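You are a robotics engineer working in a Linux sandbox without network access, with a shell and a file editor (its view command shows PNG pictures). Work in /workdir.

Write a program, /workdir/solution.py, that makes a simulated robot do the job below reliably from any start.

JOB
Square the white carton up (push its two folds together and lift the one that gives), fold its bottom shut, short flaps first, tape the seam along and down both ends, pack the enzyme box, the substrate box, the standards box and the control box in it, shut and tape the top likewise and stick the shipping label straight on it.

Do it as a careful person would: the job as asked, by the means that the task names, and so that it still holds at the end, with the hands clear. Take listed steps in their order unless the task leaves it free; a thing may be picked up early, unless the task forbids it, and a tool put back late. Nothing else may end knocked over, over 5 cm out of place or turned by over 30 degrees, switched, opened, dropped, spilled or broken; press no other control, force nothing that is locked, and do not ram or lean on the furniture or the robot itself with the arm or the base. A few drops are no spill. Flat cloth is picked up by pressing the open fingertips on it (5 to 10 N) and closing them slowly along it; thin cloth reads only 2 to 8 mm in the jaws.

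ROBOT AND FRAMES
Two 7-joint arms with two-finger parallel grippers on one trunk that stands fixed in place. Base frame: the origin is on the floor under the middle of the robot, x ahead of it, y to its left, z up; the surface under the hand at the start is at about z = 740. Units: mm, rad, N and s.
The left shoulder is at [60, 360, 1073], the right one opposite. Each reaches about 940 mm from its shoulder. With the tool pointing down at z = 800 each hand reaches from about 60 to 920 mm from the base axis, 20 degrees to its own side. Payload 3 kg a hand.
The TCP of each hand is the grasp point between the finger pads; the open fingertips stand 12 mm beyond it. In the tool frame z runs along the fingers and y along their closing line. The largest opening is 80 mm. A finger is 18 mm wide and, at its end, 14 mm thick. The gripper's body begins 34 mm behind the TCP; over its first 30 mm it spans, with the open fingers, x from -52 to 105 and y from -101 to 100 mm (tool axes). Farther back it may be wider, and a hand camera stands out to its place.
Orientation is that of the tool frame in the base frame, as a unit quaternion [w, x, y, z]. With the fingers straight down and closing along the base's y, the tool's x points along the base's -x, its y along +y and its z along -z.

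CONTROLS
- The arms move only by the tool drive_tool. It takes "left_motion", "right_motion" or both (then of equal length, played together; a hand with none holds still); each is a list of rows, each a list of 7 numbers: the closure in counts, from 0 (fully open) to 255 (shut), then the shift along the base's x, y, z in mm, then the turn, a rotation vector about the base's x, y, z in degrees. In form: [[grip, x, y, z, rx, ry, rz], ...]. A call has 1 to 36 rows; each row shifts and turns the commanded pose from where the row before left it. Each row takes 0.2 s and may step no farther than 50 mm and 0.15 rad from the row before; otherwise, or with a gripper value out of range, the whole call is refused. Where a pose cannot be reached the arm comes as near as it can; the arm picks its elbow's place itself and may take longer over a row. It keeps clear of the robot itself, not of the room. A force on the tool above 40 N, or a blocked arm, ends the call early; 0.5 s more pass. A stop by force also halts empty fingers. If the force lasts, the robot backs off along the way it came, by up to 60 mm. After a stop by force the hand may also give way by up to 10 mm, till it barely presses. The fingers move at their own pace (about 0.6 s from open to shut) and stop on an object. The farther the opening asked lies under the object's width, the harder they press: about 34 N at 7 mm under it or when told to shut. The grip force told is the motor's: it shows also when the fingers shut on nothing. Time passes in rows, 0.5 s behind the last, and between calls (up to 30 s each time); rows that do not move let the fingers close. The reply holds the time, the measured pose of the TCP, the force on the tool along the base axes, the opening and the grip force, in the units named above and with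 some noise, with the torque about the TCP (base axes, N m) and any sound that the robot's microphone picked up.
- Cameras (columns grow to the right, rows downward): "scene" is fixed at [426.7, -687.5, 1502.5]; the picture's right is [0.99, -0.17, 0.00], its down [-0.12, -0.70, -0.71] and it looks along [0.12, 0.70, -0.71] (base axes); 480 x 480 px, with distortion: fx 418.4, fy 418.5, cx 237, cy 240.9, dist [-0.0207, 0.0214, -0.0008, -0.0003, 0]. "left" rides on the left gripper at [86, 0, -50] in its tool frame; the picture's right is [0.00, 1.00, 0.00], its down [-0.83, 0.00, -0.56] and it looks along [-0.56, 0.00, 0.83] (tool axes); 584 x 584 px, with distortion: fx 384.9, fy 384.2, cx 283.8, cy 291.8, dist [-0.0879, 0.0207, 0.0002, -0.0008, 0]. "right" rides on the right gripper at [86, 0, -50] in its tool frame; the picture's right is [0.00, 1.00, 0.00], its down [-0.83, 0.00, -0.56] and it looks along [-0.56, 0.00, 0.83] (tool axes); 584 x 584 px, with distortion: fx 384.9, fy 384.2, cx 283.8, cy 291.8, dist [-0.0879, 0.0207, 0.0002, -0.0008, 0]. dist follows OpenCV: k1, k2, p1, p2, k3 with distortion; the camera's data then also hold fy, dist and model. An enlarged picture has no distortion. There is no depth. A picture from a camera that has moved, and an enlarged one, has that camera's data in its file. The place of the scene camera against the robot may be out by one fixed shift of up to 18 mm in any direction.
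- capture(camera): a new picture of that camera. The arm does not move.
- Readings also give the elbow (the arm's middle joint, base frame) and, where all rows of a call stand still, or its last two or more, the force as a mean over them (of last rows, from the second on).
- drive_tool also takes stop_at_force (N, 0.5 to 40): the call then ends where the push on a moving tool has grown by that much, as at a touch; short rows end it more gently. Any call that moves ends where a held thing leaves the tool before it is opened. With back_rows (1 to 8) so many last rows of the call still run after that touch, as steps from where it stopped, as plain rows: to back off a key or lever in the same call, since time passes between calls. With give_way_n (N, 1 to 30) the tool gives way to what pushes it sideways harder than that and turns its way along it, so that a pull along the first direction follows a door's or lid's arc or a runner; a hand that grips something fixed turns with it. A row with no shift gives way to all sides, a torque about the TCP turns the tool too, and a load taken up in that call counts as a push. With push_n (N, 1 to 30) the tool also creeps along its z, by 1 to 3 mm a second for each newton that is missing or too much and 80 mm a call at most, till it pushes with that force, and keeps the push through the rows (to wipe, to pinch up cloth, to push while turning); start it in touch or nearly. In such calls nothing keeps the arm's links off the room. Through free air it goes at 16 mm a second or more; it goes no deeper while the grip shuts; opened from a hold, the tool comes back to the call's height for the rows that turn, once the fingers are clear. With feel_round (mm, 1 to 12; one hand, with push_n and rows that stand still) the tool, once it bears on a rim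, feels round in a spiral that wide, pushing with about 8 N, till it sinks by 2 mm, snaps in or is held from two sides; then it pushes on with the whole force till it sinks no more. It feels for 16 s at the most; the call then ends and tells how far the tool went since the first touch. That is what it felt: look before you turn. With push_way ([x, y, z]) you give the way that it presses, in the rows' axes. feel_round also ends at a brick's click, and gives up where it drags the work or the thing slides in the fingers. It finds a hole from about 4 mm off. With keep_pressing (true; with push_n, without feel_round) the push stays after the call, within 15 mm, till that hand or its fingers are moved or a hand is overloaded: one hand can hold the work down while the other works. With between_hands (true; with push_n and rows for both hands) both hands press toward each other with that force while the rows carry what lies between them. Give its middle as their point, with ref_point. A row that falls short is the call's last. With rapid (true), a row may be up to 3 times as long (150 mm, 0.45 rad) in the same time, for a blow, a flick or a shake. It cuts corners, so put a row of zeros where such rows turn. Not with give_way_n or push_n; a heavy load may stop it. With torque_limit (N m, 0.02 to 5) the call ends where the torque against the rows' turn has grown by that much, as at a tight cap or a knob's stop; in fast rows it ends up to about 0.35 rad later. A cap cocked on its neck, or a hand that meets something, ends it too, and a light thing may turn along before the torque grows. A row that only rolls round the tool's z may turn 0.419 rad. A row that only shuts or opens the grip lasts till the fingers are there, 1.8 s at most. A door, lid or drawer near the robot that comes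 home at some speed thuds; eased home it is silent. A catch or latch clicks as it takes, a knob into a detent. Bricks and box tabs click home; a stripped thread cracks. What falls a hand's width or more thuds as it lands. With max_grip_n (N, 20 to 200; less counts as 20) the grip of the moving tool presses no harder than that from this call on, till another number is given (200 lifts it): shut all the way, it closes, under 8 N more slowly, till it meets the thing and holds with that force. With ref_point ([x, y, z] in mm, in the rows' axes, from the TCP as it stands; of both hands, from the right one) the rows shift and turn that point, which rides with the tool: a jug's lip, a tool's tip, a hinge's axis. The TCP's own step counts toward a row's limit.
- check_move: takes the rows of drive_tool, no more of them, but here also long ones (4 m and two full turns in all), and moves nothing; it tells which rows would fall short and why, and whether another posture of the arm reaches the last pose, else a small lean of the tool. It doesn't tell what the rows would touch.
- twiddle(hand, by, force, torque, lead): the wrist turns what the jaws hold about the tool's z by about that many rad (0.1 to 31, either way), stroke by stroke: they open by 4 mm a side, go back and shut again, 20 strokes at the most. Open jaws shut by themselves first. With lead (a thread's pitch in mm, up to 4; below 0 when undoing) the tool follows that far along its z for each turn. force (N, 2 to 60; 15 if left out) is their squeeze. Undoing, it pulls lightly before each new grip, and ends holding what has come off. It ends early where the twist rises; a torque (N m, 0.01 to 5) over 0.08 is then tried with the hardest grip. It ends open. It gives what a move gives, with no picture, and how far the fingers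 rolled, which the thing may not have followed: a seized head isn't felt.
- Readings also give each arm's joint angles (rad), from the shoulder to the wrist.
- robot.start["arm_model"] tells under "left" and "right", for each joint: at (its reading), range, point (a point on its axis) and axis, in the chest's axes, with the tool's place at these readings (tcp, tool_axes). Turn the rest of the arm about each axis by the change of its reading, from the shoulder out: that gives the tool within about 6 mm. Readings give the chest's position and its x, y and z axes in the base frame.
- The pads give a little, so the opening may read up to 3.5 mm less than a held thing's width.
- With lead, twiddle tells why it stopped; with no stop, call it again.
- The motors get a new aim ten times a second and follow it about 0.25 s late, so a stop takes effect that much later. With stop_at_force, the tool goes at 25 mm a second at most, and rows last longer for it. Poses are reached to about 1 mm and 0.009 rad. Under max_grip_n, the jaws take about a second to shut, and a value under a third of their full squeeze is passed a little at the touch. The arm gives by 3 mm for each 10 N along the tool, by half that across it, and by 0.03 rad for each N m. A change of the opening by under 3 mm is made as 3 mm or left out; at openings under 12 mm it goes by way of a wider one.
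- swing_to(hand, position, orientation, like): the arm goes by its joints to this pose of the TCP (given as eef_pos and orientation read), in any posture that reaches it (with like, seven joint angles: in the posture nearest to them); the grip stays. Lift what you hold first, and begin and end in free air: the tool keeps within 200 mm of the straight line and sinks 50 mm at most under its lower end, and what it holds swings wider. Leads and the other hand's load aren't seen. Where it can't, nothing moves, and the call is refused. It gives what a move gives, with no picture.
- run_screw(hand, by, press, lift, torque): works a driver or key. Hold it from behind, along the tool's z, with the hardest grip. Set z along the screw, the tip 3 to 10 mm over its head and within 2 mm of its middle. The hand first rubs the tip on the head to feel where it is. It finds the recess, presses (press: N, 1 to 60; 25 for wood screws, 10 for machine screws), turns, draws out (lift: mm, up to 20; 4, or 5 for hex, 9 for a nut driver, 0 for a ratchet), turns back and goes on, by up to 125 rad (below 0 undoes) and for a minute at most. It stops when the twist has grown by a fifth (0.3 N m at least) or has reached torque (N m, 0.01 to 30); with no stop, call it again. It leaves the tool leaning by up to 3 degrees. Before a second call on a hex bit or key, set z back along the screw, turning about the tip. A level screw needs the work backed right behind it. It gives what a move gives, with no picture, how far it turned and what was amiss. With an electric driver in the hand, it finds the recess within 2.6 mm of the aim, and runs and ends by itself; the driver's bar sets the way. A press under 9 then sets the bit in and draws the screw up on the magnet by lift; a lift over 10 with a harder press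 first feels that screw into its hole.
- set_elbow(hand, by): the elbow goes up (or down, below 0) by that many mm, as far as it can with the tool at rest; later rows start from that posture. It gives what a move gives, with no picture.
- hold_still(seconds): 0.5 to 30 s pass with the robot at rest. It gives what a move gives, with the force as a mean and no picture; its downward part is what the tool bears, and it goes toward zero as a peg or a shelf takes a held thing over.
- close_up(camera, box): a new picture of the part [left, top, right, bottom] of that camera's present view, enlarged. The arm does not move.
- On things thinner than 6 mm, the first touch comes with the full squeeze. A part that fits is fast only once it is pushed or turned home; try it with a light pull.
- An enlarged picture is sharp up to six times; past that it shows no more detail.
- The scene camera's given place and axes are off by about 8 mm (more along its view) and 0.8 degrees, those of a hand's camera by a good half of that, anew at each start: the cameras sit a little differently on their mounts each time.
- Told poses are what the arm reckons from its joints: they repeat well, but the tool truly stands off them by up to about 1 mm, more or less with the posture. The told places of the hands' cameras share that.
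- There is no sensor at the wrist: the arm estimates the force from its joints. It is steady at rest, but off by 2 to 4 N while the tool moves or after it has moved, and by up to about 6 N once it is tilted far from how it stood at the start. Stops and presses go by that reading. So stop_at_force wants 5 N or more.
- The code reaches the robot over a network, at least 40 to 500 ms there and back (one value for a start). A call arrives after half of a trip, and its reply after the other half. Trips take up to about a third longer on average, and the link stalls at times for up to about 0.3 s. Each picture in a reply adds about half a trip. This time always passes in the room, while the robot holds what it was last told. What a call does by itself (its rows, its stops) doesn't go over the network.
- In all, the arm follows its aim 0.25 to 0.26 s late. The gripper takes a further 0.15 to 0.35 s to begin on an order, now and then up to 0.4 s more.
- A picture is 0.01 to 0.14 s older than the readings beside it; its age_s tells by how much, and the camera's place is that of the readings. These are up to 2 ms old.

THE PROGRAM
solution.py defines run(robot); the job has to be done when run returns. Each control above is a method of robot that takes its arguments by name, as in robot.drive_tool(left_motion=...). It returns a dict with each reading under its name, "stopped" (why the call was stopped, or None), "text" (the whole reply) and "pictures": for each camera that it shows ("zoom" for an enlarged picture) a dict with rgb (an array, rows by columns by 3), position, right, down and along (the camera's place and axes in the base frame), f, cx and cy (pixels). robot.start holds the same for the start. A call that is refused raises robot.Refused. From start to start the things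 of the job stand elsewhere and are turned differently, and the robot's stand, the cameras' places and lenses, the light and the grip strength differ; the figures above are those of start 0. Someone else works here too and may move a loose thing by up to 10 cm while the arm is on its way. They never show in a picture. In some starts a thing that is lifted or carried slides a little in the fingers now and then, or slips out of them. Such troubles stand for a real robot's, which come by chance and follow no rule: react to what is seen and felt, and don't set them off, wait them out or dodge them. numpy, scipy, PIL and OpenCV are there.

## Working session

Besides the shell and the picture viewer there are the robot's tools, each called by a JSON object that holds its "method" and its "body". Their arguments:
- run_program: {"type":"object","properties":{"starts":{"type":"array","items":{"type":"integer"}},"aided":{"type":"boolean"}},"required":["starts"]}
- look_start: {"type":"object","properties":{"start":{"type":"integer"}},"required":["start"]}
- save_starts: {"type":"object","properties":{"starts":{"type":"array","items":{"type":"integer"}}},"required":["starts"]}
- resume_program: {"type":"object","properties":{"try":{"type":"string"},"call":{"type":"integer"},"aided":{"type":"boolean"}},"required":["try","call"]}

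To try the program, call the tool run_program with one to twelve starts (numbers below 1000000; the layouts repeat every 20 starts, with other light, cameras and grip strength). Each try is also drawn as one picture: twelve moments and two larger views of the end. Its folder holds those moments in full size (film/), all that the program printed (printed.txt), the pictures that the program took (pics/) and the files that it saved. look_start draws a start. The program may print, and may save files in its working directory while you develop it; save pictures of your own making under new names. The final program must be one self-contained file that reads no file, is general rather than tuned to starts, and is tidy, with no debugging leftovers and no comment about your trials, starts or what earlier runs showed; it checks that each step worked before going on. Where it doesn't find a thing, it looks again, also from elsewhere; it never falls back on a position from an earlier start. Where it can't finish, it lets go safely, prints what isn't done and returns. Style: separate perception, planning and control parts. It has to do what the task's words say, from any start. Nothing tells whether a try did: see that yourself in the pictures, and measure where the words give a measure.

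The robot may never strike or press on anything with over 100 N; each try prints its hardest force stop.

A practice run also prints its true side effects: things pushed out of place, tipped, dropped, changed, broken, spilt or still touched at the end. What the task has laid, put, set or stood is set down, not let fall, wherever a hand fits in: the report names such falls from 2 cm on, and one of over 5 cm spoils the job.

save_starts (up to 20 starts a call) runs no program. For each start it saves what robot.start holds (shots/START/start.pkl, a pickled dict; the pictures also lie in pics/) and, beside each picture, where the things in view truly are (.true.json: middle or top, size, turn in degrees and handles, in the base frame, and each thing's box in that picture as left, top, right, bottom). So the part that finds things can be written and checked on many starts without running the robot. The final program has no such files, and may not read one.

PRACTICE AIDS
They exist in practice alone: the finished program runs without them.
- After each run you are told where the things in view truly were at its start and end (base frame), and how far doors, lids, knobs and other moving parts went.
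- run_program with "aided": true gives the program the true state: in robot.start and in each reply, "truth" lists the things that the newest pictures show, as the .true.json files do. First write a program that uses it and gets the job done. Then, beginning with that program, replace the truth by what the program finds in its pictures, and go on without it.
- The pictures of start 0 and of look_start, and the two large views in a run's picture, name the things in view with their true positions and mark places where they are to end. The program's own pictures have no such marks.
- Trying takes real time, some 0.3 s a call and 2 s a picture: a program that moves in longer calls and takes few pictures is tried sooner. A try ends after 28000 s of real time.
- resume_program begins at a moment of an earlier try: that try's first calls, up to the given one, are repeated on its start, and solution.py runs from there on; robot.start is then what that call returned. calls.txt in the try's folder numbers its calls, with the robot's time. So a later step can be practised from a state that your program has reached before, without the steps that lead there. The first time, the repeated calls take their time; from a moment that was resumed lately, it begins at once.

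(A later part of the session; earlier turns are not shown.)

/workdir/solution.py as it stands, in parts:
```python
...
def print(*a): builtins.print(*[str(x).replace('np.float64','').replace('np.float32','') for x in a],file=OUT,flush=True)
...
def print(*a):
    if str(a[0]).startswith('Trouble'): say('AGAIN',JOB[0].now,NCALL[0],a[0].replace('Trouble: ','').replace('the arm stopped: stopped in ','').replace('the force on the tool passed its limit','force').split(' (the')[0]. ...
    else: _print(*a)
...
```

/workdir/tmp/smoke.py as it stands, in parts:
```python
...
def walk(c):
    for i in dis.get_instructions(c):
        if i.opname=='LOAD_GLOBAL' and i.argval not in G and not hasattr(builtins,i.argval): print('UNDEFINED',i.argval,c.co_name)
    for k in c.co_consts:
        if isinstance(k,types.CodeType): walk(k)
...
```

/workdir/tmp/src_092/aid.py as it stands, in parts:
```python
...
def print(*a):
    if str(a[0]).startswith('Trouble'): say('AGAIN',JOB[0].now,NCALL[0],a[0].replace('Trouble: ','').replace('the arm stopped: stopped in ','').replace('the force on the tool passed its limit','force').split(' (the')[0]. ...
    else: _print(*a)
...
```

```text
truly, at the start (base frame, mm): white carton middle [517.0, 126.0, 742.0], turned -99.0 degrees; enzyme box middle [536.0, 389.0, 758.0], turned -134.0 degrees; white carton inside top [472.0, 132.0, 828.0], turned -99.0 degrees; substrate box middle [783.0, 308.0, 759.0], turned -80.0 degrees; standards box middle [631.0, 437.0, 757.0], turned -107.0 degrees; control box middle [707.0, 140.0, 756.0], turned -115.0 degrees; shipping label middle [565.0, -403.0, 815.0], turned -67.0 degrees; white carton back wall middle [491.0, -42.0, 752.0], turned to 178.0 degrees (shut 90.0, open 0.0); white carton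 back bottom flap middle [398.0, -28.0, 752.0], turned to 0.0 degrees (shut 90.0, open 0.0); white carton back top flap middle [584.0, -56.0, 752.0], turned to 0.0 degrees (shut 90.0, open 0.0); white carton front bottom flap middle [424.0, 140.0, 742.0], turned to 0.0 degrees (shut 90.0, open 0.0); white carton left wall middle [522.0, 160.0, 749.0], turned to 2.0 degrees (shut 90.0, open 0.0); white carton left bottom flap middle [433.0, 174.0, 749.0], turned to 0.0 degrees (shut 90.0, open 0.0); white carton front top flap middle [609.0, 112.0, 742.0], turned to 0.0 degrees (shut 90.0, open 0.0); white carton left top flap middle [611.0, 147.0, 749.0], turned to 0.0 degrees (shut 90.0, open 0.0); blue tape gun middle [679.0, -195.0, 769.0], turned 1.0 degrees
truly, at the end (base frame, mm): white carton middle [524.0, 154.0, 792.0], turned 0.0 degrees; enzyme box middle [540.0, 22.0, 761.0], turned 92.0 degrees; substrate box middle [458.0, 108.0, 766.0], turned -99.0 degrees; standards box middle [541.0, 97.0, 760.0], turned -88.0 degrees; control box middle [500.0, 125.0, 800.0], turned 2.0 degrees; shipping label middle [565.0, -403.0, 815.0], turned -67.0 degrees; white carton left top flap middle [449.0, 69.0, 836.0], turned to 94.5 degrees (shut 90.0, open 0.0); white carton right top flap middle [610.0, 66.0, 821.0], turned to 115.2 degrees (shut 90.0, open 0.0); white carton right wall middle [649.0, 67.0, 792.0], turned to 87.7 degrees (shut 90.0, open 0.0); white carton left wall middle [406.0, 67.0, 792.0], turned to 87.7 degrees (shut 90.0, open 0.0); white carton right bottom flap middle [606.0, 66.0, 746.0], turned to 89.9 degrees (shut 90.0, open 0.0); white carton left bottom flap middle [449.0, 69.0, 745.0], turned to 89.7 degrees (shut 90.0, open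 0.0); white carton back wall middle [531.0, -20.0, 792.0], turned to 92.3 degrees (shut 90.0, open 0.0); white carton back bottom flap middle [531.0, 24.0, 742.0], turned to 90.0 degrees (shut 90.0, open 0.0); white carton back top flap middle [531.0, -50.0, 874.0], turned to -44.1 degrees (shut 90.0, open 0.0); white carton front top flap middle [524.0, 184.0, 874.0], turned to -43.9 degrees (shut 90.0, open 0.0)
truly, parts that move: white carton back wall turns from 90 (shut) to 0 (open) degrees: 178 at the start, 45 to 178 on the way, 92.3 at the end; white carton back bottom flap turns from 90 (shut) to 0 (open) degrees: 0 at the start, -86.3 to 90.3 on the way, 90 at the end; white carton back top flap turns from 90 (shut) to 0 (open) degrees: 0 at the start, -87.1 to 1.4 on the way, -44.1 at the end; white carton front bottom flap turns from 90 (shut) to 0 (open) degrees: 0 at the start, -86.8 to 90.3 on the way, 90 at the end; white carton left wall turns from 90 (shut) to 0 (open) degrees: 2 at the start, 2 to 135 on the way, 87.7 at the end; white carton left bottom flap turns from 90 (shut) to 0 (open) degrees: 0 at the start, 0 to 153.5 on the way, 89.7 at the end; white carton front top flap turns from 90 (shut) to 0 (open) degrees: 0 at the start, -85.9 to 1.3 on the way, -43.9 at the end; white carton left top flap turns from 90 (shut) to 0 (open) degrees: 0 at the start, -36.4 to 94.6 on the way, 94.5 at the end
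AGAIN enzyme 290 drop 0.82 [520. 185. 990.].
AGAIN standards 367 drop 0.48 [635. 419. 977.].
AGAIN standards 420 row 7 (left hand): the force on the tool changed by as much as was asked
AGAIN control 480 drop 0.91 [509. 139. 992.].
AGAIN control 521 the control box isn't to be seen.
AGAIN control 562 the control box isn't to be seen.
AGAIN control 602 the control box isn't to be seen.
AGAIN control 642 the control box isn't to be seen.
AGAIN control 683 the control box isn't to be seen.
AGAIN control 723 the control box isn't to be seen.
  off 741 control find_box {'x': 24.3, 'y': -12.2, 'yaw': 76.0, 'h': -28.0}
AGAIN short2 748 row 26 (right hand): force at 41 N
AGAIN short2 763 row 25 (right hand): force at 41 N
AGAIN short2 778 row 25 (right hand): force at 40 N
AGAIN short2 793 row 26 (right hand): force at 46 N
AGAIN short2 808 row 25 (right hand): force at 42 N
AGAIN short2 823 row 25 (right hand): force at 40 N
AGAIN short2 838 row 26 (right hand): force at 43 N
AGAIN short2 853 row 25 (right hand): force at 40 N
FAILED short2

start 81: the program ran to its end; ended at 2410 s after 992 calls; force stops 0; side effects: none; picture: runs/093_start81/film.png
truly, at the start (base frame, mm): white carton middle [468.0, 221.0, 742.0], turned -98.0 degrees; enzyme box middle [671.0, 436.0, 758.0], turned 124.0 degrees; white carton inside top [424.0, 227.0, 828.0], turned -98.0 degrees; substrate box middle [463.0, 581.0, 759.0], turned 0.0 degrees; standards box middle [654.0, 558.0, 757.0], turned 118.0 degrees; control box middle [480.0, 407.0, 756.0], turned 175.0 degrees; shipping label middle [565.0, -347.0, 815.0], turned -78.0 degrees; white carton back wall middle [445.0, 52.0, 752.0], turned to 178.0 degrees (shut 90.0, open 0.0); white carton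 back top flap middle [538.0, 39.0, 752.0], turned to 0.0 degrees (shut 90.0, open 0.0); white carton back bottom flap middle [352.0, 65.0, 752.0], turned to 0.0 degrees (shut 90.0, open 0.0); white carton front top flap middle [561.0, 208.0, 742.0], turned to 0.0 degrees (shut 90.0, open 0.0); white carton left wall middle [473.0, 255.0, 749.0], turned to 2.0 degrees (shut 90.0, open 0.0); white carton left top flap middle [562.0, 243.0, 749.0], turned to 0.0 degrees (shut 90.0, open 0.0); white carton front bottom flap middle [375.0, 233.0, 742.0], turned to 0.0 degrees (shut 90.0, open 0.0); white carton left bottom flap middle [383.0, 268.0, 749.0], turned to 0.0 degrees (shut 90.0, open 0.0); blue tape gun middle [486.0, -157.0, 769.0], turned -5.0 degrees
truly, at the end (base frame, mm): white carton middle [374.0, 89.0, 792.0], turned 77.0 degrees; shipping label middle [418.0, 86.0, 845.0], turned -14.0 degrees; label feeder middle [590.0, -341.0, 777.0], turned -78.0 degrees; white carton right top flap middle [478.0, 150.0, 839.0], turned to 90.0 degrees (shut 90.0, open 0.0); white carton right wall middle [486.0, 192.0, 792.0], turned to 88.0 degrees (shut 90.0, open 0.0); blue tape gun middle [484.0, -158.0, 769.0], turned -5.0 degrees; white carton front top flap middle [417.0, 80.0, 843.0], turned to 90.3 degrees (shut 90.0, open 0.0); white carton back top flap middle [503.0, 66.0, 843.0], turned to 90.0 degrees (shut 90.0, open 0.0)
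truly, parts that move: white carton back wall turns from 90 (shut) to 0 (open) degrees: 178 at the start, 45 to 178 on the way, 92 at the end; white carton back top flap turns from 90 (shut) to 0 (open) degrees: 0 at the start, -85.9 to 90.3 on the way, 90 at the end; white carton back bottom flap turns from 90 (shut) to 0 (open) degrees: 0 at the start, -86.5 to 90.3 on the way, 90 at the end; white carton front top flap turns from 90 (shut) to 0 (open) degrees: 0 at the start, -86.7 to 90.3 on the way, 90.3 at the end; white carton left wall turns from 90 (shut) to 0 (open) degrees: 2 at the start, 2 to 135 on the way, 88 at the end; white carton left top flap turns from 90 (shut) to 0 (open) degrees: 0 at the start, -36.7 to 121.5 on the way, 90 at the end; white carton front bottom flap turns from 90 (shut) to 0 (open) degrees: 0 at the start, -86.7 to 90.3 on the way, 90 at the end; white carton left bottom flap turns from 90 (shut) to 0 (open) degrees: 0 at the start, 0 to 153.3 on the way, 89.7 at the end
AGAIN enzyme 283 drop 0.48 [526. 462. 980.].
  off 305 enzyme find_box {'x': -14.5, 'y': 8.5, 'yaw': 87.0}
AGAIN enzyme 314 the enzyme box isn't in the fingers.
AGAIN standards 460 row 7 (left hand): the held thing left the tool
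  off 611 tape2 find_carton {'x': -4.2}
AGAIN tape2 625 drop 1.02 [ 643.   64. 1055.].
150 777,101,169tape 472,-37,169tape 446,-68,-17plat 486,-161,-5plat
  off 792 tape2 find_carton {'x': -3.7}
AGAIN tape2 848 row 13 (right hand): the held thing left the tool
  off 860 tape2 find_carton {'left': -6.6}
70 374,-81,-50plat 484,-158,-5plat
label [  4.9  44.2 105. ] -1.3 [844.0, 845.0]

start 82: the program ran to its end; ended at 2377 s after 966 calls; force stops 0; side effects: none; picture: runs/093_start82/film.png
truly, at the start (base frame, mm): white carton middle [671.0, 225.0, 742.0], turned -87.0 degrees; enzyme box middle [654.0, 442.0, 758.0], turned 118.0 degrees; white carton inside top [626.0, 222.0, 828.0], turned -87.0 degrees; substrate box middle [657.0, 589.0, 759.0], turned 10.0 degrees; standards box middle [510.0, 508.0, 757.0], turned -178.0 degrees; control box middle [778.0, 455.0, 756.0], turned -38.0 degrees; shipping label middle [662.0, -315.0, 815.0], turned -112.0 degrees; white carton left bottom flap middle [579.0, 255.0, 749.0], turned to 0.0 degrees (shut 90.0, open 0.0); white carton left wall middle [669.0, 260.0, 749.0], turned to 2.0 degrees (shut 90.0, open 0.0); white carton front bottom flap middle [577.0, 220.0, 742.0], turned to 0.0 degrees (shut 90.0, open 0.0); white carton back bottom flap middle [587.0, 50.0, 752.0], turned to 0.0 degrees (shut 90.0, open 0.0); white carton right bottom flap middle [592.0, 15.0, 745.0], turned to -0.0 degrees (shut 90.0, open 0.0); white carton left top flap middle [759.0, 265.0, 749.0], turned to 0.0 degrees (shut 90.0, open 0.0); white carton back wall middle [680.0, 55.0, 752.0], turned to 178.0 degrees (shut 90.0, open 0.0); blue tape gun middle [643.0, -131.0, 769.0], turned -3.0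 degrees; white carton front top flap middle [764.0, 230.0, 742.0], turned to 0.0 degrees (shut 90.0, open 0.0)
truly, at the end (base frame, mm): white carton middle [588.0, 196.0, 792.0], turned -3.0 degrees; shipping label middle [593.0, 154.0, 845.0], turned -93.0 degrees; white carton front top flap middle [585.0, 153.0, 843.0], turned to 90.3 degrees (shut 90.0, open 0.0); label feeder middle [686.0, -325.0, 777.0], turned -111.0 degrees; white carton left top flap middle [508.0, 116.0, 839.0], turned to 90.0 degrees (shut 90.0, open 0.0); white carton left wall middle [464.0, 117.0, 792.0], turned to 87.8 degrees (shut 90.0, open 0.0); white carton right top flap middle [664.0, 103.0, 839.0], turned to 90.0 degrees (shut 90.0, open 0.0); white carton back top flap middle [587.0, 66.0, 843.0], turned to 90.1 degrees (shut 90.0, open 0.0)
truly, parts that move: white carton left bottom flap turns from 90 (shut) to 0 (open) degrees: 0 at the start, 0 to 156.3 on the way, 89.7 at the end; white carton left wall turns from 90 (shut) to 0 (open) degrees: 2 at the start, 2 to 134.7 on the way, 87.8 at the end; white carton front bottom flap turns from 90 (shut) to 0 (open) degrees: 0 at the start, -86.4 to 90.4 on the way, 90 at the end; white carton back bottom flap turns from 90 (shut) to 0 (open) degrees: 0 at the start, -85 to 90.3 on the way, 90 at the end; white carton right bottom flap turns from 90 (shut) to 0 (open) degrees: -0 at the start, -0 to 149.4 on the way, 89.7 at the end; white carton left top flap turns from 90 (shut) to 0 (open) degrees: 0 at the start, -36.3 to 121.2 on the way, 90 at the end; white carton back wall turns from 90 (shut) to 0 (open) degrees: 178 at the start, 45.3 to 178 on the way, 92.2 at the end; white carton front top flap turns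 from 90 (shut) to 0 (open) degrees: 0 at the start, -86.8 to 90.3 on the way, 90.3 at the end
AGAIN substrate 319 drop 0.43 [672. 512. 978.].
AGAIN substrate 370 row 7 (left hand): the held thing left the tool
AGAIN standards 457 drop 0.41 [524. 531. 975.].
AGAIN tape2 605 drop 1.01 [ 778.   89. 1055.].
64 907,134,173tape
AGAIN tape2 681 row 14 (left hand): the force on the tool changed by as much as was asked
104 926,113,157tape 610,-14,158tape 554,-56,-14plat 642,-133,-3plat
  roller_offset 813 [ -7 -15] s0.82 89
  roller_offset 815 [  1 -15] s0.93 91
AGAIN tape2 815 the roller doesn't come in line with the seam.
6 643,-135,-4plat
label [  4.1  45.5 105. ] 0.4 [844.0, 845.0]

start 83: the program ran to its end; ended at 1576 s after 664 calls; force stops 0; side effects: kit substrate was dropped, not set down; substrate box was let fall 20 cm into its place; picture: runs/093_start83/film.png
truly, at the start (base frame, mm): white carton middle [470.0, 62.0, 742.0], turned -87.0 degrees; enzyme box middle [389.0, 265.0, 758.0], turned 73.0 degrees; white carton inside top [426.0, 60.0, 828.0], turned -87.0 degrees; substrate box middle [482.0, 383.0, 759.0], turned -27.0 degrees; standards box middle [707.0, 86.0, 757.0], turned 11.0 degrees; control box middle [572.0, 250.0, 756.0], turned -13.0 degrees; shipping label middle [405.0, -495.0, 815.0], turned -89.0 degrees; white carton back top flap middle [572.0, -103.0, 752.0], turned to 0.0 degrees (shut 90.0, open 0.0); blue tape gun middle [567.0, -292.0, 769.0], turned 1.0 degrees; white carton back wall middle [478.0, -107.0, 752.0], turned to 178.0 degrees (shut 90.0, open 0.0); leaflet middle [902.0, -35.0, 873.0], turned -89.0 degrees; white carton front top flap middle [564.0, 67.0, 742.0], turned to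 0.0 degrees (shut 90.0, open 0.0); white carton left wall middle [469.0, 97.0, 749.0], turned to 2.0 degrees (shut 90.0, open 0.0); white carton left top flap middle [559.0, 102.0, 749.0], turned to 0.0 degrees (shut 90.0, open 0.0); white carton back bottom flap middle [385.0, -112.0, 752.0], turned to 0.0 degrees (shut 90.0, open 0.0); white carton left bottom flap middle [379.0, 93.0, 749.0], turned to 0.0 degrees (shut 90.0, open 0.0)
truly, at the end (base frame, mm): white carton middle [521.0, 150.0, 792.0], turned -2.0 degrees; enzyme box middle [460.0, 16.0, 765.0], turned 85.0 degrees; white carton inside top [518.0, 63.0, 748.0], turned -2.0 degrees; substrate box middle [533.0, 52.0, 768.0], turned -98.0 degrees; standards box middle [638.0, 499.0, 757.0], turned 91.0 degrees; control box middle [549.0, 495.0, 756.0], turned 100.0 degrees; shipping label middle [405.0, -495.0, 815.0], turned -89.0 degrees; label feeder middle [431.0, -495.0, 777.0], turned -89.0 degrees; white carton front top flap middle [522.0, 180.0, 874.0], turned to -44.6 degrees (shut 90.0, open 0.0); blue tape gun middle [568.0, -293.0, 769.0], turned 0.0 degrees; white carton front bottom flap middle [520.0, 107.0, 742.0], turned to 90.0 degrees (shut 90.0, open 0.0); white carton back top flap middle [519.0, -53.0, 874.0], turned to -43.7 degrees (shut 90.0, open 0.0); white carton right wall middle [643.0, 59.0, 792.0], turned to 88.2 degrees (shut 90.0, open 0.0); white carton right bottom flap middle [599.0, 59.0, 745.0], turned to 89.7 degrees (shut 90.0, open 0.0); white carton right top flap middle [643.0, 59.0, 882.0], turned to -0.4 degrees (shut 90.0, open 0.0)
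truly, parts that move: white carton back top flap turns from 90 (shut) to 0 (open) degrees: 0 at the start, -85.8 to 1.6 on the way, -43.7 at the end; white carton back wall turns from 90 (shut) to 0 (open) degrees: 178 at the start, 45 to 178 on the way, 91.8 at the end; white carton front top flap turns from 90 (shut) to 0 (open) degrees: 0 at the start, -86.3 to 0.9 on the way, -44.6 at the end; white carton left wall turns from 90 (shut) to 0 (open) degrees: 2 at the start, 2 to 135 on the way, 88.2 at the end; white carton left top flap turns from 90 (shut) to 0 (open) degrees: 0 at the start, -36.6 to 0 on the way, -36.4 at the end; white carton back bottom flap turns from 90 (shut) to 0 (open) degrees: 0 at the start, -85.9 to 90.3 on the way, 90 at the end; white carton left bottom flap turns from 90 (shut) to 0 (open) degrees: 0 at the start, 0 to 153.2 on the way, 89.7 at the end; white carton right top flap turns from 90 (shut) to 0 (open) degrees: -0 at the start, -0.4 to -0 on the way, -0.4 at the end
AGAIN enzyme 269 drop 0.39 [394. 435. 975.].
AGAIN substrate 360 drop 0.89 [495. 148. 992.].
AGAIN standards 400 row 7 (left hand): the force on the tool changed by as much as was asked
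AGAIN standards 437 row 6 (left hand): the force on the tool changed by as much as was asked
AGAIN standards 476 row 7 (left hand): the force on the tool changed by as much as was asked
AGAIN standards 514 row 7 (left hand): the force on the tool changed by as much as was asked
AGAIN standards 551 row 7 (left hand): the force on the tool changed by as much as was asked
AGAIN standards 589 row 6 (left hand): the force on the tool changed by as much as was asked
AGAIN standards 626 row 7 (left hand): the force on the tool changed by as much as was asked
AGAIN standards 663 row 6 (left hand): the force on the tool changed by as much as was asked
FAILED standards

start 84: the program ran to its end; ended at 2796 s after 1129 calls; force stops 0; side effects: none; picture: runs/093_start84/film.png
truly, at the start (base frame, mm): white carton middle [498.0, 67.0, 742.0], turned -58.0 degrees; enzyme box middle [524.0, 280.0, 758.0], turned -177.0 degrees; white carton inside top [460.0, 43.0, 828.0], turned -58.0 degrees; substrate box middle [614.0, 419.0, 759.0], turned -13.0 degrees; standards box middle [633.0, 258.0, 757.0], turned -44.0 degrees; control box middle [717.0, 142.0, 756.0], turned -50.0 degrees; shipping label middle [686.0, -484.0, 815.0], turned -112.0 degrees; white carton left top flap middle [556.0, 144.0, 749.0], turned to 0.0 degrees (shut 90.0, open 0.0); white carton back bottom flap middle [508.0, -127.0, 752.0], turned to 0.0 degrees (shut 90.0, open 0.0); white carton right bottom flap middle [530.0, -155.0, 745.0], turned to -0.0 degrees (shut 90.0, open 0.0); white carton back wall middle [588.0, -78.0, 752.0], turned to 178.0 degrees (shut 90.0, open 0.0); white carton front top flap middle [578.0, 116.0, 742.0], turned to 0.0 degrees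 (shut 90.0, open 0.0); white carton left wall middle [480.0, 97.0, 749.0], turned to 2.0 degrees (shut 90.0, open 0.0); blue tape gun middle [590.0, -286.0, 769.0], turned 7.0 degrees; white carton back top flap middle [667.0, -28.0, 752.0], turned to 0.0 degrees (shut 90.0, open 0.0); white carton front bottom flap middle [418.0, 17.0, 742.0], turned to 0.0 degrees (shut 90.0, open 0.0)
truly, at the end (base frame, mm): white carton middle [520.0, 153.0, 792.0], turned -1.0 degrees; shipping label middle [526.0, 108.0, 845.0], turned -92.0 degrees; blue tape gun middle [594.0, -290.0, 769.0], turned 6.0 degrees; label feeder middle [710.0, -493.0, 777.0], turned -112.0 degrees; white carton front top flap middle [519.0, 109.0, 843.0], turned to 90.2 degrees (shut 90.0, open 0.0); white carton left top flap middle [441.0, 68.0, 839.0], turned to 90.0 degrees (shut 90.0, open 0.0)
truly, parts that move: white carton left top flap turns from 90 (shut) to 0 (open) degrees: 0 at the start, -36.8 to 121.9 on the way, 90 at the end; white carton back bottom flap turns from 90 (shut) to 0 (open) degrees: 0 at the start, -86.6 to 90.3 on the way, 90 at the end; white carton right bottom flap turns from 90 (shut) to 0 (open) degrees: -0 at the start, -0 to 151.1 on the way, 89.7 at the end; white carton back wall turns from 90 (shut) to 0 (open) degrees: 178 at the start, 45 to 178 on the way, 91.1 at the end; white carton front top flap turns from 90 (shut) to 0 (open) degrees: 0 at the start, -86.3 to 90.3 on the way, 90.2 at the end; white carton left wall turns from 90 (shut) to 0 (open) degrees: 2 at the start, 2 to 135 on the way, 88.9 at the end; white carton back top flap turns from 90 (shut) to 0 (open) degrees: 0 at the start, -85.6 to 90.3 on the way, 90 at the end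; white carton front bottom flap turns from 90 (shut) to 0 (open) degrees: 0 at the start, -85.7 to 90.3 on the way, 90 at the end
AGAIN park 46 row 16 (left hand): the held thing left the tool
AGAIN enzyme 291 drop 0.63 [497. 290. 983.].
AGAIN tape2 558 drop 1.05 [ 708.   47. 1055.].
150 825,75,-179tape 641,-168,-179roll 583,-224,17plat 591,-292,7plat
AGAIN tape2 740 row 4 (right hand): the held thing left the tool
150 846,58,167tape 631,-186,168roll 582,-221,12plat 591,-289,7plat
AGAIN tape2 918 row 12 (right hand): the held thing left the tool
76 560,-246,6plat 590,-289,7plat
label [  5.5  43.8 105. ] -0.8 [844.0, 845.0]

start 85: the program ran to its end; ended at 1692 s after 756 calls; force stops 0; side effects: none; picture: runs/093_start85/film.png
truly, at the start (base frame, mm): white carton middle [469.0, 129.0, 742.0], turned -109.0 degrees; enzyme box middle [680.0, 248.0, 758.0], turned -166.0 degrees; white carton inside top [427.0, 143.0, 828.0], turned -109.0 degrees; substrate box middle [379.0, 399.0, 759.0], turned -33.0 degrees; standards box middle [643.0, -21.0, 757.0], turned 25.0 degrees; control box middle [550.0, 324.0, 756.0], turned 160.0 degrees; shipping label middle [451.0, -493.0, 815.0], turned -65.0 degrees; white carton back top flap middle [502.0, -62.0, 752.0], turned to 0.0 degrees (shut 90.0, open 0.0); white carton right top flap middle [487.0, -94.0, 745.0], turned to -0.0 degrees (shut 90.0, open 0.0); white carton left bottom flap middle [395.0, 191.0, 749.0], turned to 0.0 degrees (shut 90.0, open 0.0); blue tape gun middle [436.0, -294.0, 769.0], turned 8.0 degrees; white carton left wall middle [480.0, 162.0, 749.0], turned to 2.0 degrees (shut 90.0, open 0.0); white carton back wall middle [414.0, -32.0, 752.0],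 turned to 178.0 degrees (shut 90.0, open 0.0); white carton right wall middle [402.0, -65.0, 745.0], turned to 2.0 degrees (shut 90.0, open 0.0); leaflet middle [838.0, -44.0, 873.0], turned -88.0 degrees; white carton left top flap middle [565.0, 133.0, 749.0], turned to 0.0 degrees (shut 90.0, open 0.0)
truly, at the end (base frame, mm): white carton middle [404.0, 75.0, 792.0], turned 78.0 degrees; shipping label middle [448.0, 70.0, 845.0], turned -13.0 degrees; label feeder middle [475.0, -482.0, 777.0], turned -65.0 degrees; blue tape gun middle [437.0, -299.0, 769.0], turned 6.0 degrees; white carton right top flap middle [508.0, 136.0, 838.0], turned to 90.9 degrees (shut 90.0, open 0.0); white carton right wall middle [515.0, 178.0, 792.0], turned to 87.8 degrees (shut 90.0, open 0.0); white carton front top flap middle [446.0, 66.0, 843.0], turned to 90.2 degrees (shut 90.0, open 0.0); white carton back top flap middle [532.0, 53.0, 843.0], turned to 90.1 degrees (shut 90.0, open 0.0)
truly, parts that move: white carton back top flap turns from 90 (shut) to 0 (open) degrees: 0 at the start, -86.1 to 90.3 on the way, 90.1 at the end; white carton right top flap turns from 90 (shut) to 0 (open) degrees: -0 at the start, -0.3 to 151.9 on the way, 90.9 at the end; white carton left bottom flap turns from 90 (shut) to 0 (open) degrees: 0 at the start, 0 to 149.7 on the way, 89.8 at the end; white carton left wall turns from 90 (shut) to 0 (open) degrees: 2 at the start, 2 to 135 on the way, 87.8 at the end; white carton back wall turns from 90 (shut) to 0 (open) degrees: 178 at the start, 45 to 178 on the way, 92.2 at the end; white carton right wall turns from 90 (shut) to 0 (open) degrees: 2 at the start, 2 to 135 on the way, 87.8 at the end; white carton left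 top flap turns from 90 (shut) to 0 (open) degrees: 0 at the start, -37 to 121.6 on the way, 90 at the end; white carton front top flap turns from 90 (shut) to 0 (open) degrees: 0 at the start, -86.1 to 90.3 on the way, 90.2 at the end
AGAIN enzyme 269 drop 0.39 [634. 433. 975.].
AGAIN standards 405 drop 0.32 [473. 450. 936.].
AGAIN control 479 drop 0.22 [562. 421. 854.].
AGAIN tape2 598 drop 0.93 [ 677.   43. 1020.].
6 440,-300,6plat
label [  4.6  44.3 105. ] -0.5 [844.0, 845.0]

start 86: the program ran to its end; ended at 1487 s after 631 calls; force stops 8, the hardest at 49 N; side effects: kit carton left top is still touched; kit carton front top is still touched; kit substrate was dropped, not set down; substrate box was let fall 20 cm into its place; picture: runs/093_start86/film.png
truly, at the start (base frame, mm): white carton middle [500.0, 198.0, 742.0], turned -77.0 degrees; enzyme box middle [595.0, 534.0, 758.0], turned 47.0 degrees; white carton inside top [456.0, 188.0, 828.0], turned -77.0 degrees; substrate box middle [492.0, 524.0, 759.0], turned -122.0 degrees; standards box middle [395.0, 387.0, 757.0], turned 135.0 degrees; control box middle [741.0, 443.0, 756.0], turned -145.0 degrees; shipping label middle [635.0, -341.0, 815.0], turned -66.0 degrees; blue tape gun middle [540.0, -142.0, 769.0], turned -6.0 degrees; white carton back top flap middle [630.0, 54.0, 752.0], turned to 0.0 degrees (shut 90.0, open 0.0); white carton back wall middle [539.0, 33.0, 752.0], turned to 178.0 degrees (shut 90.0, open 0.0); white carton back bottom flap middle [448.0, 11.0, 752.0], turned to 0.0 degrees (shut 90.0, open 0.0); leaflet middle [863.0, 109.0, 873.0], turned -100.0 degrees; white carton front top flap middle [591.0, 220.0, 742.0], turned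 to 0.0 degrees (shut 90.0, open 0.0); label feeder middle [659.0, -330.0, 777.0], turned -66.0 degrees; white carton left wall middle [492.0, 232.0, 749.0], turned to 2.0 degrees (shut 90.0, open 0.0); white carton left top flap middle [579.0, 253.0, 749.0], turned to 0.0 degrees (shut 90.0, open 0.0)
truly, at the end (base frame, mm): white carton middle [518.0, 72.0, 792.0], turned -7.0 degrees; enzyme box middle [461.0, -57.0, 765.0], turned 83.0 degrees; standards box middle [541.0, 2.0, 767.0], turned 72.0 degrees; control box middle [516.0, 6.0, 802.0], turned -94.0 degrees; shipping label middle [635.0, -341.0, 815.0], turned -66.0 degrees; white carton left top flap middle [433.0, -4.0, 838.0], turned to 91.4 degrees (shut 90.0, open 0.0); white carton front top flap middle [516.0, 59.0, 884.0], turned to 17.8 degrees (shut 90.0, open 0.0); white carton left wall middle [390.0, -1.0, 792.0], turned to 87.7 degrees (shut 90.0, open 0.0); white carton back wall middle [505.0, -101.0, 792.0], turned to 92.3 degrees (shut 90.0, open 0.0); white carton back top flap middle [501.0, -131.0, 874.0], turned to -43.5 degrees (shut 90.0, open 0.0); white carton back bottom flap middle [510.0, -58.0, 742.0], turned to 90.0 degrees (shut 90.0, open 0.0); white carton right top flap middle [591.0, -25.0, 850.0], turned to 75.2 degrees (shut 90.0, open 0.0); white carton right bottom flap middle [589.0, -25.0, 745.0], turned to 89.7 degrees (shut 90.0, open 0.0); blue tape gun middle [541.0, -169.0, 769.0], turned -8.0 degrees; label feeder middle [659.0, -330.0, 777.0], turned -66.0 degrees; leaflet middle [863.0, 109.0, 873.0], turned -100.0 degrees
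truly, parts that move: white carton back top flap turns from 90 (shut) to 0 (open) degrees: 0 at the start, -86.4 to 1.6 on the way, -43.5 at the end; white carton back wall turns from 90 (shut) to 0 (open) degrees: 178 at the start, 45.2 to 178 on the way, 92.3 at the end; white carton back bottom flap turns from 90 (shut) to 0 (open) degrees: 0 at the start, -86.3 to 90.3 on the way, 90 at the end; white carton front top flap turns from 90 (shut) to 0 (open) degrees: 0 at the start, -86.1 to 17.8 on the way, 17.8 at the end; white carton left wall turns from 90 (shut) to 0 (open) degrees: 2 at the start, 2 to 134.8 on the way, 87.7 at the end; white carton left top flap turns from 90 (shut) to 0 (open) degrees: 0 at the start, -36.3 to 128 on the way, 91.4 at the end; white carton left bottom flap turns from 90 (shut) to 0 (open) degrees: 0 at the start, 0 to 152.2 on the way, 89.7 at the end; white carton front bottom flap turns from 90 (shut) to 0 (open) degrees: 0 at the start, -86.1 to 90.3 on the way, 90 at the end
AGAIN park 67 row 9 (left hand): the held thing left the tool
AGAIN substrate 350 drop 0.86 [473. 206. 991.].
AGAIN standards 382 row 8 (left hand): the held thing left the tool
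AGAIN control 463 row 7 (left hand): the force on the tool changed by as much as was asked
  off 509 control find_box {'h': -8.0}
AGAIN long2 531 row 29 (left hand): force at 45 N
AGAIN long2 546 row 29 (left hand): force at 45 N
AGAIN long2 560 row 29 (left hand): force at 44 N
AGAIN long2 574 row 29 (left hand): force at 49 N
AGAIN long2 588 row 28 (left hand): force at 44 N
AGAIN long2 602 row 28 (left hand): force at 44 N
AGAIN long2 616 row 28 (left hand): force at 45 N
AGAIN long2 630 row 29 (left hand): force at 47 N
FAILED long2

start 87: the program ran to its end; ended at 2413 s after 901 calls; force stops 0; side effects: kit substrate was dropped, not set down; substrate box was let fall 21 cm into its place; picture: runs/093_start87/film.png
truly, at the start (base frame, mm): white carton middle [389.0, 288.0, 742.0], turned -55.0 degrees; enzyme box middle [615.0, 343.0, 758.0], turned 159.0 degrees; white carton inside top [352.0, 263.0, 828.0], turned -55.0 degrees; substrate box middle [471.0, 537.0, 759.0], turned -115.0 degrees; standards box middle [368.0, 502.0, 757.0], turned -23.0 degrees; control box middle [667.0, 467.0, 756.0], turned -80.0 degrees; shipping label middle [435.0, -408.0, 815.0], turned -112.0 degrees; white carton back wall middle [487.0, 150.0, 752.0], turned to 178.0 degrees (shut 90.0, open 0.0); white carton back bottom flap middle [410.0, 95.0, 752.0], turned to 0.0 degrees (shut 90.0, open 0.0); blue tape gun middle [482.0, -205.0, 769.0], turned 6.0 degrees; leaflet middle [809.0, 53.0, 873.0], turned -91.0 degrees; white carton left top flap middle [442.0, 369.0, 749.0], turned to 0.0 degrees (shut 90.0, open 0.0); white carton back top flap middle [563.0, 204.0, 752.0], turned to 0.0 degrees (shut 90.0, open 0.0);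 white carton left wall middle [369.0, 317.0, 749.0], turned to 2.0 degrees (shut 90.0, open 0.0); white carton front top flap middle [465.0, 342.0, 742.0], turned to 0.0 degrees (shut 90.0, open 0.0); white carton left bottom flap middle [295.0, 265.0, 749.0], turned to 0.0 degrees (shut 90.0, open 0.0)
truly, at the end (base frame, mm): white carton middle [462.0, 150.0, 792.0], turned -2.0 degrees; shipping label middle [468.0, 104.0, 845.0], turned -92.0 degrees; label feeder middle [459.0, -418.0, 777.0], turned -112.0 degrees; blue tape gun middle [484.0, -208.0, 769.0], turned 4.0 degrees; white carton front top flap middle [461.0, 106.0, 843.0], turned to 90.3 degrees (shut 90.0, open 0.0); white carton left top flap middle [384.0, 67.0, 839.0], turned to 90.0 degrees (shut 90.0, open 0.0); white carton right top flap middle [542.0, 59.0, 839.0], turned to 90.0 degrees (shut 90.0, open 0.0)
truly, parts that move: white carton back wall turns from 90 (shut) to 0 (open) degrees: 178 at the start, 45 to 178 on the way, 92.2 at the end; white carton back bottom flap turns from 90 (shut) to 0 (open) degrees: 0 at the start, -85.6 to 90.3 on the way, 90 at the end; white carton left top flap turns from 90 (shut) to 0 (open) degrees: 0 at the start, -36.7 to 122.4 on the way, 90 at the end; white carton back top flap turns from 90 (shut) to 0 (open) degrees: 0 at the start, -86.1 to 90.3 on the way, 90 at the end; white carton left wall turns from 90 (shut) to 0 (open) degrees: 2 at the start, 2 to 135 on the way, 87.8 at the end; white carton front top flap turns from 90 (shut) to 0 (open) degrees: 0 at the start, -86.7 to 90.3 on the way, 90.3 at the end; white carton left bottom flap turns from 90 (shut) to 0 (open) degrees: 0 at the start, 0 to 150.9 on the way, 89.7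 at the end; white carton right top flap turns from 90 (shut) to 0 (open) degrees: -0 at the start, -0.1 to 150.4 on the way, 90 at the end
AGAIN enzyme 280 drop 0.23 [554. 550. 902.].
AGAIN substrate 385 drop 0.87 [443. 163. 992.].
  off 433 standards find_box {'x': -4.0}
AGAIN control 448 drop 0.7 [543. 277. 984.].
  off 536 control find_box {'x': -8.4, 'y': 11.1, 'h': -8.0}
AGAIN tape2 595 drop 0.97 [ 644.   45. 1055.].
171 784,64,150tape 465,-84,150tape 437,-123,-4plat 483,-208,6plat
label [  5.3  41.5 105. ] -0.5 [844.0, 845.0]

start 88: the program ran to its end; ended at 2040 s after 852 calls; force stops 0; side effects: none; picture: runs/093_start88/film.png
truly, at the start (base frame, mm): white carton middle [549.0, 169.0, 742.0], turned -88.0 degrees; enzyme box middle [541.0, 351.0, 758.0], turned 47.0 degrees; white carton inside top [504.0, 167.0, 828.0], turned -88.0 degrees; substrate box middle [496.0, 455.0, 759.0], turned 40.0 degrees; standards box middle [762.0, 314.0, 757.0], turned 15.0 degrees; control box middle [636.0, 380.0, 756.0], turned -39.0 degrees; shipping label middle [669.0, -355.0, 815.0], turned -88.0 degrees; white carton back bottom flap middle [462.0, -5.0, 752.0], turned to 0.0 degrees (shut 90.0, open 0.0); white carton back wall middle [555.0, -1.0, 752.0], turned to 178.0 degrees (shut 90.0, open 0.0); blue tape gun middle [612.0, -184.0, 769.0], turned -6.0 degrees; white carton back top flap middle [649.0, 3.0, 752.0], turned to 0.0 degrees (shut 90.0, open 0.0); white carton left wall middle [547.0, 204.0, 749.0], turned to 2.0 degrees (shut 90.0, open 0.0); white carton left bottom flap middle [457.0, 200.0, 749.0], turned to 0.0 degrees (shut 90.0, open 0.0); white carton left top flap middle [637.0, 208.0, 749.0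], turned to 0.0 degrees (shut 90.0, open 0.0); white carton front bottom flap middle [455.0, 165.0, 742.0], turned to 0.0 degrees (shut 90.0, open 0.0); white carton front top flap middle [642.0, 173.0, 742.0], turned to 0.0 degrees (shut 90.0, open 0.0)
truly, at the end (base frame, mm): white carton middle [539.0, 160.0, 792.0], turned -2.0 degrees; shipping label middle [546.0, 116.0, 845.0], turned -92.0 degrees; label feeder middle [695.0, -354.0, 777.0], turned -88.0 degrees; white carton front top flap middle [537.0, 117.0, 843.0], turned to 90.3 degrees (shut 90.0, open 0.0); blue tape gun middle [612.0, -187.0, 769.0], turned -6.0 degrees; white carton left top flap middle [461.0, 78.0, 839.0], turned to 90.0 degrees (shut 90.0, open 0.0)
truly, parts that move: white carton back bottom flap turns from 90 (shut) to 0 (open) degrees: 0 at the start, -86.8 to 90.3 on the way, 90 at the end; white carton back wall turns from 90 (shut) to 0 (open) degrees: 178 at the start, 45 to 178 on the way, 92.2 at the end; white carton back top flap turns from 90 (shut) to 0 (open) degrees: 0 at the start, -87.2 to 90.3 on the way, 90.1 at the end; white carton left wall turns from 90 (shut) to 0 (open) degrees: 2 at the start, 2 to 135 on the way, 87.8 at the end; white carton left bottom flap turns from 90 (shut) to 0 (open) degrees: 0 at the start, 0 to 151.8 on the way, 89.7 at the end; white carton left top flap turns from 90 (shut) to 0 (open) degrees: 0 at the start, -36.9 to 122.8 on the way, 90 at the end; white carton front bottom flap turns from 90 (shut) to 0 (open) degrees: 0 at the start, -85.9 to 90.3 on the way, 90 at the end; white carton front top flap turns from 90 (shut) to 0 (open) degrees: 0 at the start, -87.4 to 90.3 on the way, 90.3 at the end
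AGAIN park 42 row 2 (left hand): the force on the tool changed by as much as was asked
AGAIN enzyme 284 drop 0.42 [471. 479. 977.].
AGAIN substrate 375 drop 0.49 [547. 425. 980.].
AGAIN tape2 566 drop 1.03 [ 730.   46. 1055.].
150 860,65,162roll 630,-88,162roll 582,-116,-3plat 612,-188,-6plat
label [  4.5  43.1 105. ] 0.0 [844.0, 845.0]
```

```bash
cd /workdir; for f in runs/0[7-9]*/log.txt; do grep -B3 "AGAIN \(enzyme\|substrate\|standards\|control\|park\|flip\|stand\|label\|peel\).*left the tool" $f | grep -A3 "STOP.*left the" | grep "STOP\|AGAIN" | tr '\n' ' ' | sed "s/stopped in//g; s/the held thing left the tool//g; s/  */ /g; s#^#$(basename $(dirname $f))#" | cut -c1-420 | grep . ; done
```

```text
071_start21 STOP 304 row 8 (left hand): ; the commanded pose is now the [476. 564. 967.] [ 480. -431. 1079.] AGAIN substrate 308 row 8 (left hand): ; the commanded pose is now the m STOP 341 row 5 (left hand): ; the commanded pose is now the [478. 565. 900.] [ 480. -431. 1079.] AGAIN substrate 342 row 5 (left hand): ; the commanded pose is now the m 
073_start21 STOP 50 row 5 (left hand): ; the commanded pose is now the [644. 471. 826.] [ 479. -431. 1081.] AGAIN park 52 row 5 (left hand): 
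073_start25 STOP 288 row 5 (left hand): ; the commanded pose is now the [427. 264. 977.] [ 481. -430. 1078.] AGAIN substrate 290 row 5 (left hand): 
074_start26 STOP 260 row 8 (left hand): ; the commanded pose is now the [639. 603. 974.] [ 479. -432. 1080.] AGAIN enzyme 262 row 8 (left hand): STOP 422 row 7 (left hand): ; the commanded pose is now the [388. 601. 792.] [ 479. -431. 1078.] AGAIN standards 424 row 7 (left hand): 
082_start32 STOP 316 row 7 (left hand): ; the commanded pose is now the [632. 417. 796.] [ 477. -432. 1080.] AGAIN substrate 318 row 7 (left hand): 
086_start39 STOP 35 row 8 (left hand): ; the commanded pose is now the [380. 596. 826.] [ 480. -431. 1081.] AGAIN park 37 row 8 (left hand): STOP 416 row 7 (left hand): ; the commanded pose is now the [559. 508. 933.] [ 480. -433. 1080.] AGAIN control 418 row 7 (left hand): 
086_start46 STOP 57 row 7 (left hand): ; the commanded pose is now the [662. 515. 822.] [ 479. -431. 1080.] AGAIN park 59 row 7 (left hand): 
086_start54 STOP 353 row 4 (left hand): ; the commanded pose is now the [563. 416. 978.] [ 480. -432. 1080.] AGAIN standards 355 row 4 (left hand): 
086_start55 STOP 310 row 5 (left hand): ; the commanded pose is now the [579. 267. 984.] [ 482. -431. 1079.] AGAIN substrate 312 row 5 (left hand): 
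089_start63 STOP 53 row 12 (left hand): ; the commanded pose is now the [671. 286. 824.] [ 479. -430. 1081.] AGAIN park 55 row 12 (left hand): 
090_start58 STOP 26 row 10 (left hand): ; the commanded pose is now the [560. 517. 828.] [ 479. -431. 1081.] AGAIN park 28 row 10 (left hand): 
090_start69 STOP 56 row 5 (left hand): ; the commanded pose is now the [590. 423. 828.] [ 478. -431. 1081.] AGAIN park 58 row 5 (left hand): STOP 296 row 8 (left hand): ; the commanded pose is now the [492. 241. 987.] [ 481. -432. 1081.] AGAIN enzyme 298 row 8 (left hand): 
090_start70 STOP 578 row 14 (left hand): ; the commanded pose is now the [495. 499. 974.] [ 481. -432. 1080.] AGAIN enzyme 580 row 14 (left hand): 
090_start75 STOP 35 row 9 (left hand): ; the commanded pose is now the [380. 501. 826.] [ 479. -430. 1081.] AGAIN park 37 row 9 (left hand): STOP 53 row 4 (left hand): ; the commanded pose is now the [379. 500. 825.] [ 636. -184. 1103.] AGAIN park 55 row 4 (left hand): STOP 423 row 6 (left hand): ; the commanded pose is now the [552. 476. 842.] [ 480. -432. 1080.] AGAIN standards 425 row 6 (left hand): 
090_start76 STOP 38 row 5 (left hand): ; the commanded pose is now the [683. 433. 827.] [ 480. -431. 1080.] AGAIN park 40 row 5 (left hand): 
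091_start7 STOP 64 row 4 (left hand): ; the commanded pose is now the [613. 350. 825.] [ 478. -431. 1081.] AGAIN park 66 row 4 (left hand): 
092_start6 STOP 35 row 5 (left hand): ; the commanded pose is now the [487. 547. 828.] [ 478. -431. 1080.] AGAIN park 37 row 5 (left hand): 
093_start81 STOP 458 row 7 (left hand): ; the commanded pose is now the [555. 356. 983.] [ 483. -431. 1082.] AGAIN standards 460 row 7 (left hand): 
093_start82 STOP 368 row 7 (left hand): ; the commanded pose is now the [665. 603. 828.] [ 480. -432. 1082.] AGAIN substrate 370 row 7 (left hand): 
093_start84 STOP 44 row 16 (left hand): ; the commanded pose is now the [590. 419. 824.] [ 479. -431. 1080.] AGAIN park 46 row 16 (left hand): 
093_start86 STOP 65 row 9 (left hand): ; the commanded pose is now the [387. 515. 824.] [ 478. -431. 1080.] AGAIN park 67 row 9 (left hand): STOP 380 row 8 (left hand): ; the commanded pose is now the [391. 583. 864.] [ 481. -433. 1081.] AGAIN standards 382 row 8 (left hand): 
```

```bash
cd /workdir; cp -r src tmp/src_093; ./b final; wc solution.py; cat > tmp/lint.py <<'E'
import ast,re,collections
s=open('/workdir/solution.py').read(); t=ast.parse(s)
loads=collections.Counter(); 
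for n in ast.walk(t):
    if isinstance(n,ast.Name) and isinstance(n.ctx,ast.Load): loads[n.id]+=1
    if isinstance(n,ast.Attribute) and isinstance(n.ctx,ast.Load): loads[n.attr]+=1
for n in ast.walk(t):
    if isinstance(n,(ast.FunctionDef,ast.ClassDef)) and not loads[n.name]: print('unused def',n.name)
    if isinstance(n,(ast.Import,ast.ImportFrom)):
        for a in n.names:
            if not loads[a.asname or a.name]: print('unused import',a.name)
    if isinstance(n,ast.Attribute) and isinstance(n.ctx,ast.Store) and not loads[n.attr]: print('unused attr',n.attr)
    if isinstance(n,ast.FunctionDef):
        L={m.id for m in ast.walk(n) if isinstance(m,ast.Name) and isinstance(m.ctx,ast.Load)}
        S={m.id for m in ast.walk(n) if isinstance(m,ast.Name) and isinstance(m.ctx,ast.Store)}|{a.arg for a in n.args.args}
        u=S-L-{'_','self','cls'}
        if u: print('unused in',n.name,u)
for n in t.body:
    if isinstance(n,ast.Assign):
        for m in ast.walk(n):
            if isinstance(m,ast.Name) and isinstance(m.ctx,ast.Store) and not loads[m.id]: print('unused const',m.id)
import builtins
defined={m.id for m in ast.walk(t) if isinstance(m,ast.Name) and isinstance(m.ctx,ast.Store)}|{n.name for n in ast.walk(t) if isinstance(n,(ast.FunctionDef,ast.ClassDef,ast.ExceptHandler))}|{a.arg for a in ast.walk(t) if isinstance(a,ast.arg)}|{(a.asname or a.name) for a in ast.walk(t) if isinstance(a,ast.alias)}|set(dir(builtins))
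print('undefined',{m.id for m in ast.walk(t) if isinstance(m,ast.Name)}-defined)
print('long lines',[(i+1,len(l)) for i,l in enumerate(s.split('\n')) if len(l)>120])
E
python3 tmp/lint.py; grep -n "STAT\|note(\|open(\|truth\|print(\|pickle\|start [0-9]" solution.py; cat src/base.py | sed -n 1,166p
```

```text
  2347  12616 109158 solution.py
unused def __init__
unused def __init__
unused def __init__
unused def __init__
undefined set()
long lines [(231, 125), (317, 121), (641, 124), (645, 122), (1059, 123), (1852, 124), (2223, 125), (2234, 122), (2258, 123), (2290, 121)]
2317:                print(f"Trouble: {trouble}.")
2347:    print("Not done: " + "; ".join(name for name, _ in steps) if steps else "The job is done.")
"""Sets up a flat carton, packs four boxes in it, tapes it shut and labels it.

Parts: geometry, perception (pictures -> places), planning (places -> tool poses) and control
(arm motions and the checked steps of the job). Lengths are in mm and angles in degrees.
"""
import itertools
from collections import namedtuple
from contextlib import contextmanager, suppress
from dataclasses import dataclass, replace
from functools import cached_property, partial

import cv2
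import numpy as np
from scipy import ndimage, optimize
from scipy.spatial.transform import Rotation

# ======================================================================================
# Geometry
# ======================================================================================

X, Y, Z = np.eye(3)
CORNERS = np.array(list(itertools.product((-1.0, 1.0), repeat=3)))
HANDS = ("left", "right")
SHOULDER = {"left": np.array([60.0, 360, 1073]), "right": np.array([60.0, -360, 1073])}
CAMERA_IN_TOOL, CAMERA_TILT = np.array([86.0, 0, -50]), 34.2
TABLE_Z = 740.0
TABLE_WIDTH = 1200.0

CARD = 3.5                                  # thickness of the card
HALF_LENGTH, HALF_WIDTH = 121.75, 86.75     # carton's middle to the middle of its walls
WALL, FLAP = 101.0, 85.5
RIM_BOTTOM_UP, RIM_UPRIGHT = 187.0, 102.75  # hinges of the upper long flaps over the table
BOX_SIZES = {"enzyme": (70, 45, 36), "substrate": (80, 50, 38),
             "standards": (75, 42, 34), "control": (60, 40, 32)}
LABEL_LENGTH, LABEL_WIDTH, FEEDER_HEIGHT = 114.0, 76.0, 75.0
LABEL_OVERHANG = 24.0                       # free end that stands out over the feeder
TAIL = 43.0                                 # how far the tape gun runs down each end wall


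class Trouble(Exception):
    """A step did not go as planned."""


class NotSeen(Trouble):
    """The pictures don't show the thing."""


class Hopeless(Trouble):
    """Trying again would only do harm."""


def vec(*parts):
    return np.array(parts if len(parts) > 1 else parts[0], float)


def unit(v):
    return vec(v) / np.linalg.norm(v, axis=-1, keepdims=True)


def sin(angle):
    return np.sin(np.radians(angle))


def cos(angle):
    return np.cos(np.radians(angle))


def wrap(angle, period=360):
    return (angle + period / 2) % period - period / 2


def heading(v):
    return np.degrees(np.arctan2(v[1], v[0]))


def level_distance(a, b):
    return np.hypot(a[0] - b[0], a[1] - b[1])


def rot(axis, angle):
    return Rotation.from_rotvec(unit(axis) * np.radians(angle)).as_matrix()


def frame(z, y):
    """The rotation whose z axis is z and whose y axis is nearest to y."""
    z = unit(z)
    y = unit(y - z * np.dot(y, z))
    return np.column_stack([np.cross(y, z), y, z])


def flap_axes(out, angle):
    """A flap's direction from its hinge and the normal of its outer face."""
    return Z * cos(angle) - out * sin(angle), out * cos(angle) + Z * sin(angle)


def circle(middle, radius):
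    return vec([middle + radius * vec(cos(a), sin(a), 0) for a in range(0, 360, 8)])


# The tape gun as it lies on its side plate: x from its handle to its roller, z up from the table.
GUN_GRIP, GUN_HANDLE_END, GUN_HANDLE_WIDTH = vec(-45, -18, 41.5), vec(-132, -18, 31), 22.0
GUN_ROLLER = vec(141.5, -50.5, 29)
GUN_ROLL, GUN_ROLL_RADIUS = vec(36.3, 9, 54), 54.0
GUN_EXTREMES = vec(GUN_ROLLER - 2 * Z, GUN_HANDLE_END, (36, 48, 27))
GUN_HUB = circle(GUN_ROLL, 35.3)
GUN_HANDLE = (CORNERS[:, None] * (59.4, 4.9, 10.4) + (-87.6, -18, 30.7)
              + 5.4 * unit([c for c in itertools.product((-1, 0, 1), repeat=3) if any(c)])).reshape(-1, 3)
GUN_ROLLER_RIMS = np.vstack([circle(GUN_ROLLER + up * Z, 12) for up in (-29, 25)])
GUN_ROLL_RIMS = np.vstack([circle(GUN_ROLL + up * Z, GUN_ROLL_RADIUS) for up in (-50, 0)])
GUN_PLATE = vec((-38, -31, 0), (-38, 22, 0), (64, 22, 0), (145, -47, 0), (141, -58, 0), (57, -47, 0))
GUN_TAPE = np.vstack([GUN_ROLL_RIMS, GUN_ROLLER_RIMS])
# The parts that it can rest on, and how it is then rolled and pitched.
GUN_RESTS = {"plate": (0, 0), "hub": (180, 0), "roll": (-90, 21.7), "tape": (-90, -49), "roller": (90, 6.6)}

PLACE = ("x", "y", "yaw")


@dataclass
class Place:
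    """Where a thing is on the table; `along` and `across` are its own x and y."""
    x: float
    y: float
    yaw: float

    @property
    def along(self):
        return vec(cos(self.yaw), sin(self.yaw), 0)

    @property
    def across(self):
        return vec(-sin(self.yaw), cos(self.yaw), 0)

    def at(self, along=0.0, across=0.0, up=0.0):
        return vec(self.x, self.y, TABLE_Z + up) + self.along * along + self.across * across

    def to_base(self, points):
        return self.at() + np.asarray(points) @ rot(Z, self.yaw).T

    def to_own(self, points):
        return (points - self.at()) @ rot(Z, self.yaw)

    def towards(self, other, share=1.0):
        """The same thing moved to another place, or part of the way."""
        return replace(self, **{name: getattr(self, name) * (1 - share) + getattr(other, name) * share
                                for name in PLACE})

    def near(self, other, distance, angle, period=360):
        return (level_distance(self.at(), other.at()) < distance
                and abs(wrap(self.yaw - other.yaw, period)) < angle)


@dataclass
class Box(Place):
    """A box; its size is length, width and height as it lies."""
    size: tuple

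    @property
    def on_end(self):
        return self.size[2] == max(self.size)

    @property
    def leftwards(self):
        return self.along * np.sign(self.along[1])


@dataclass
```

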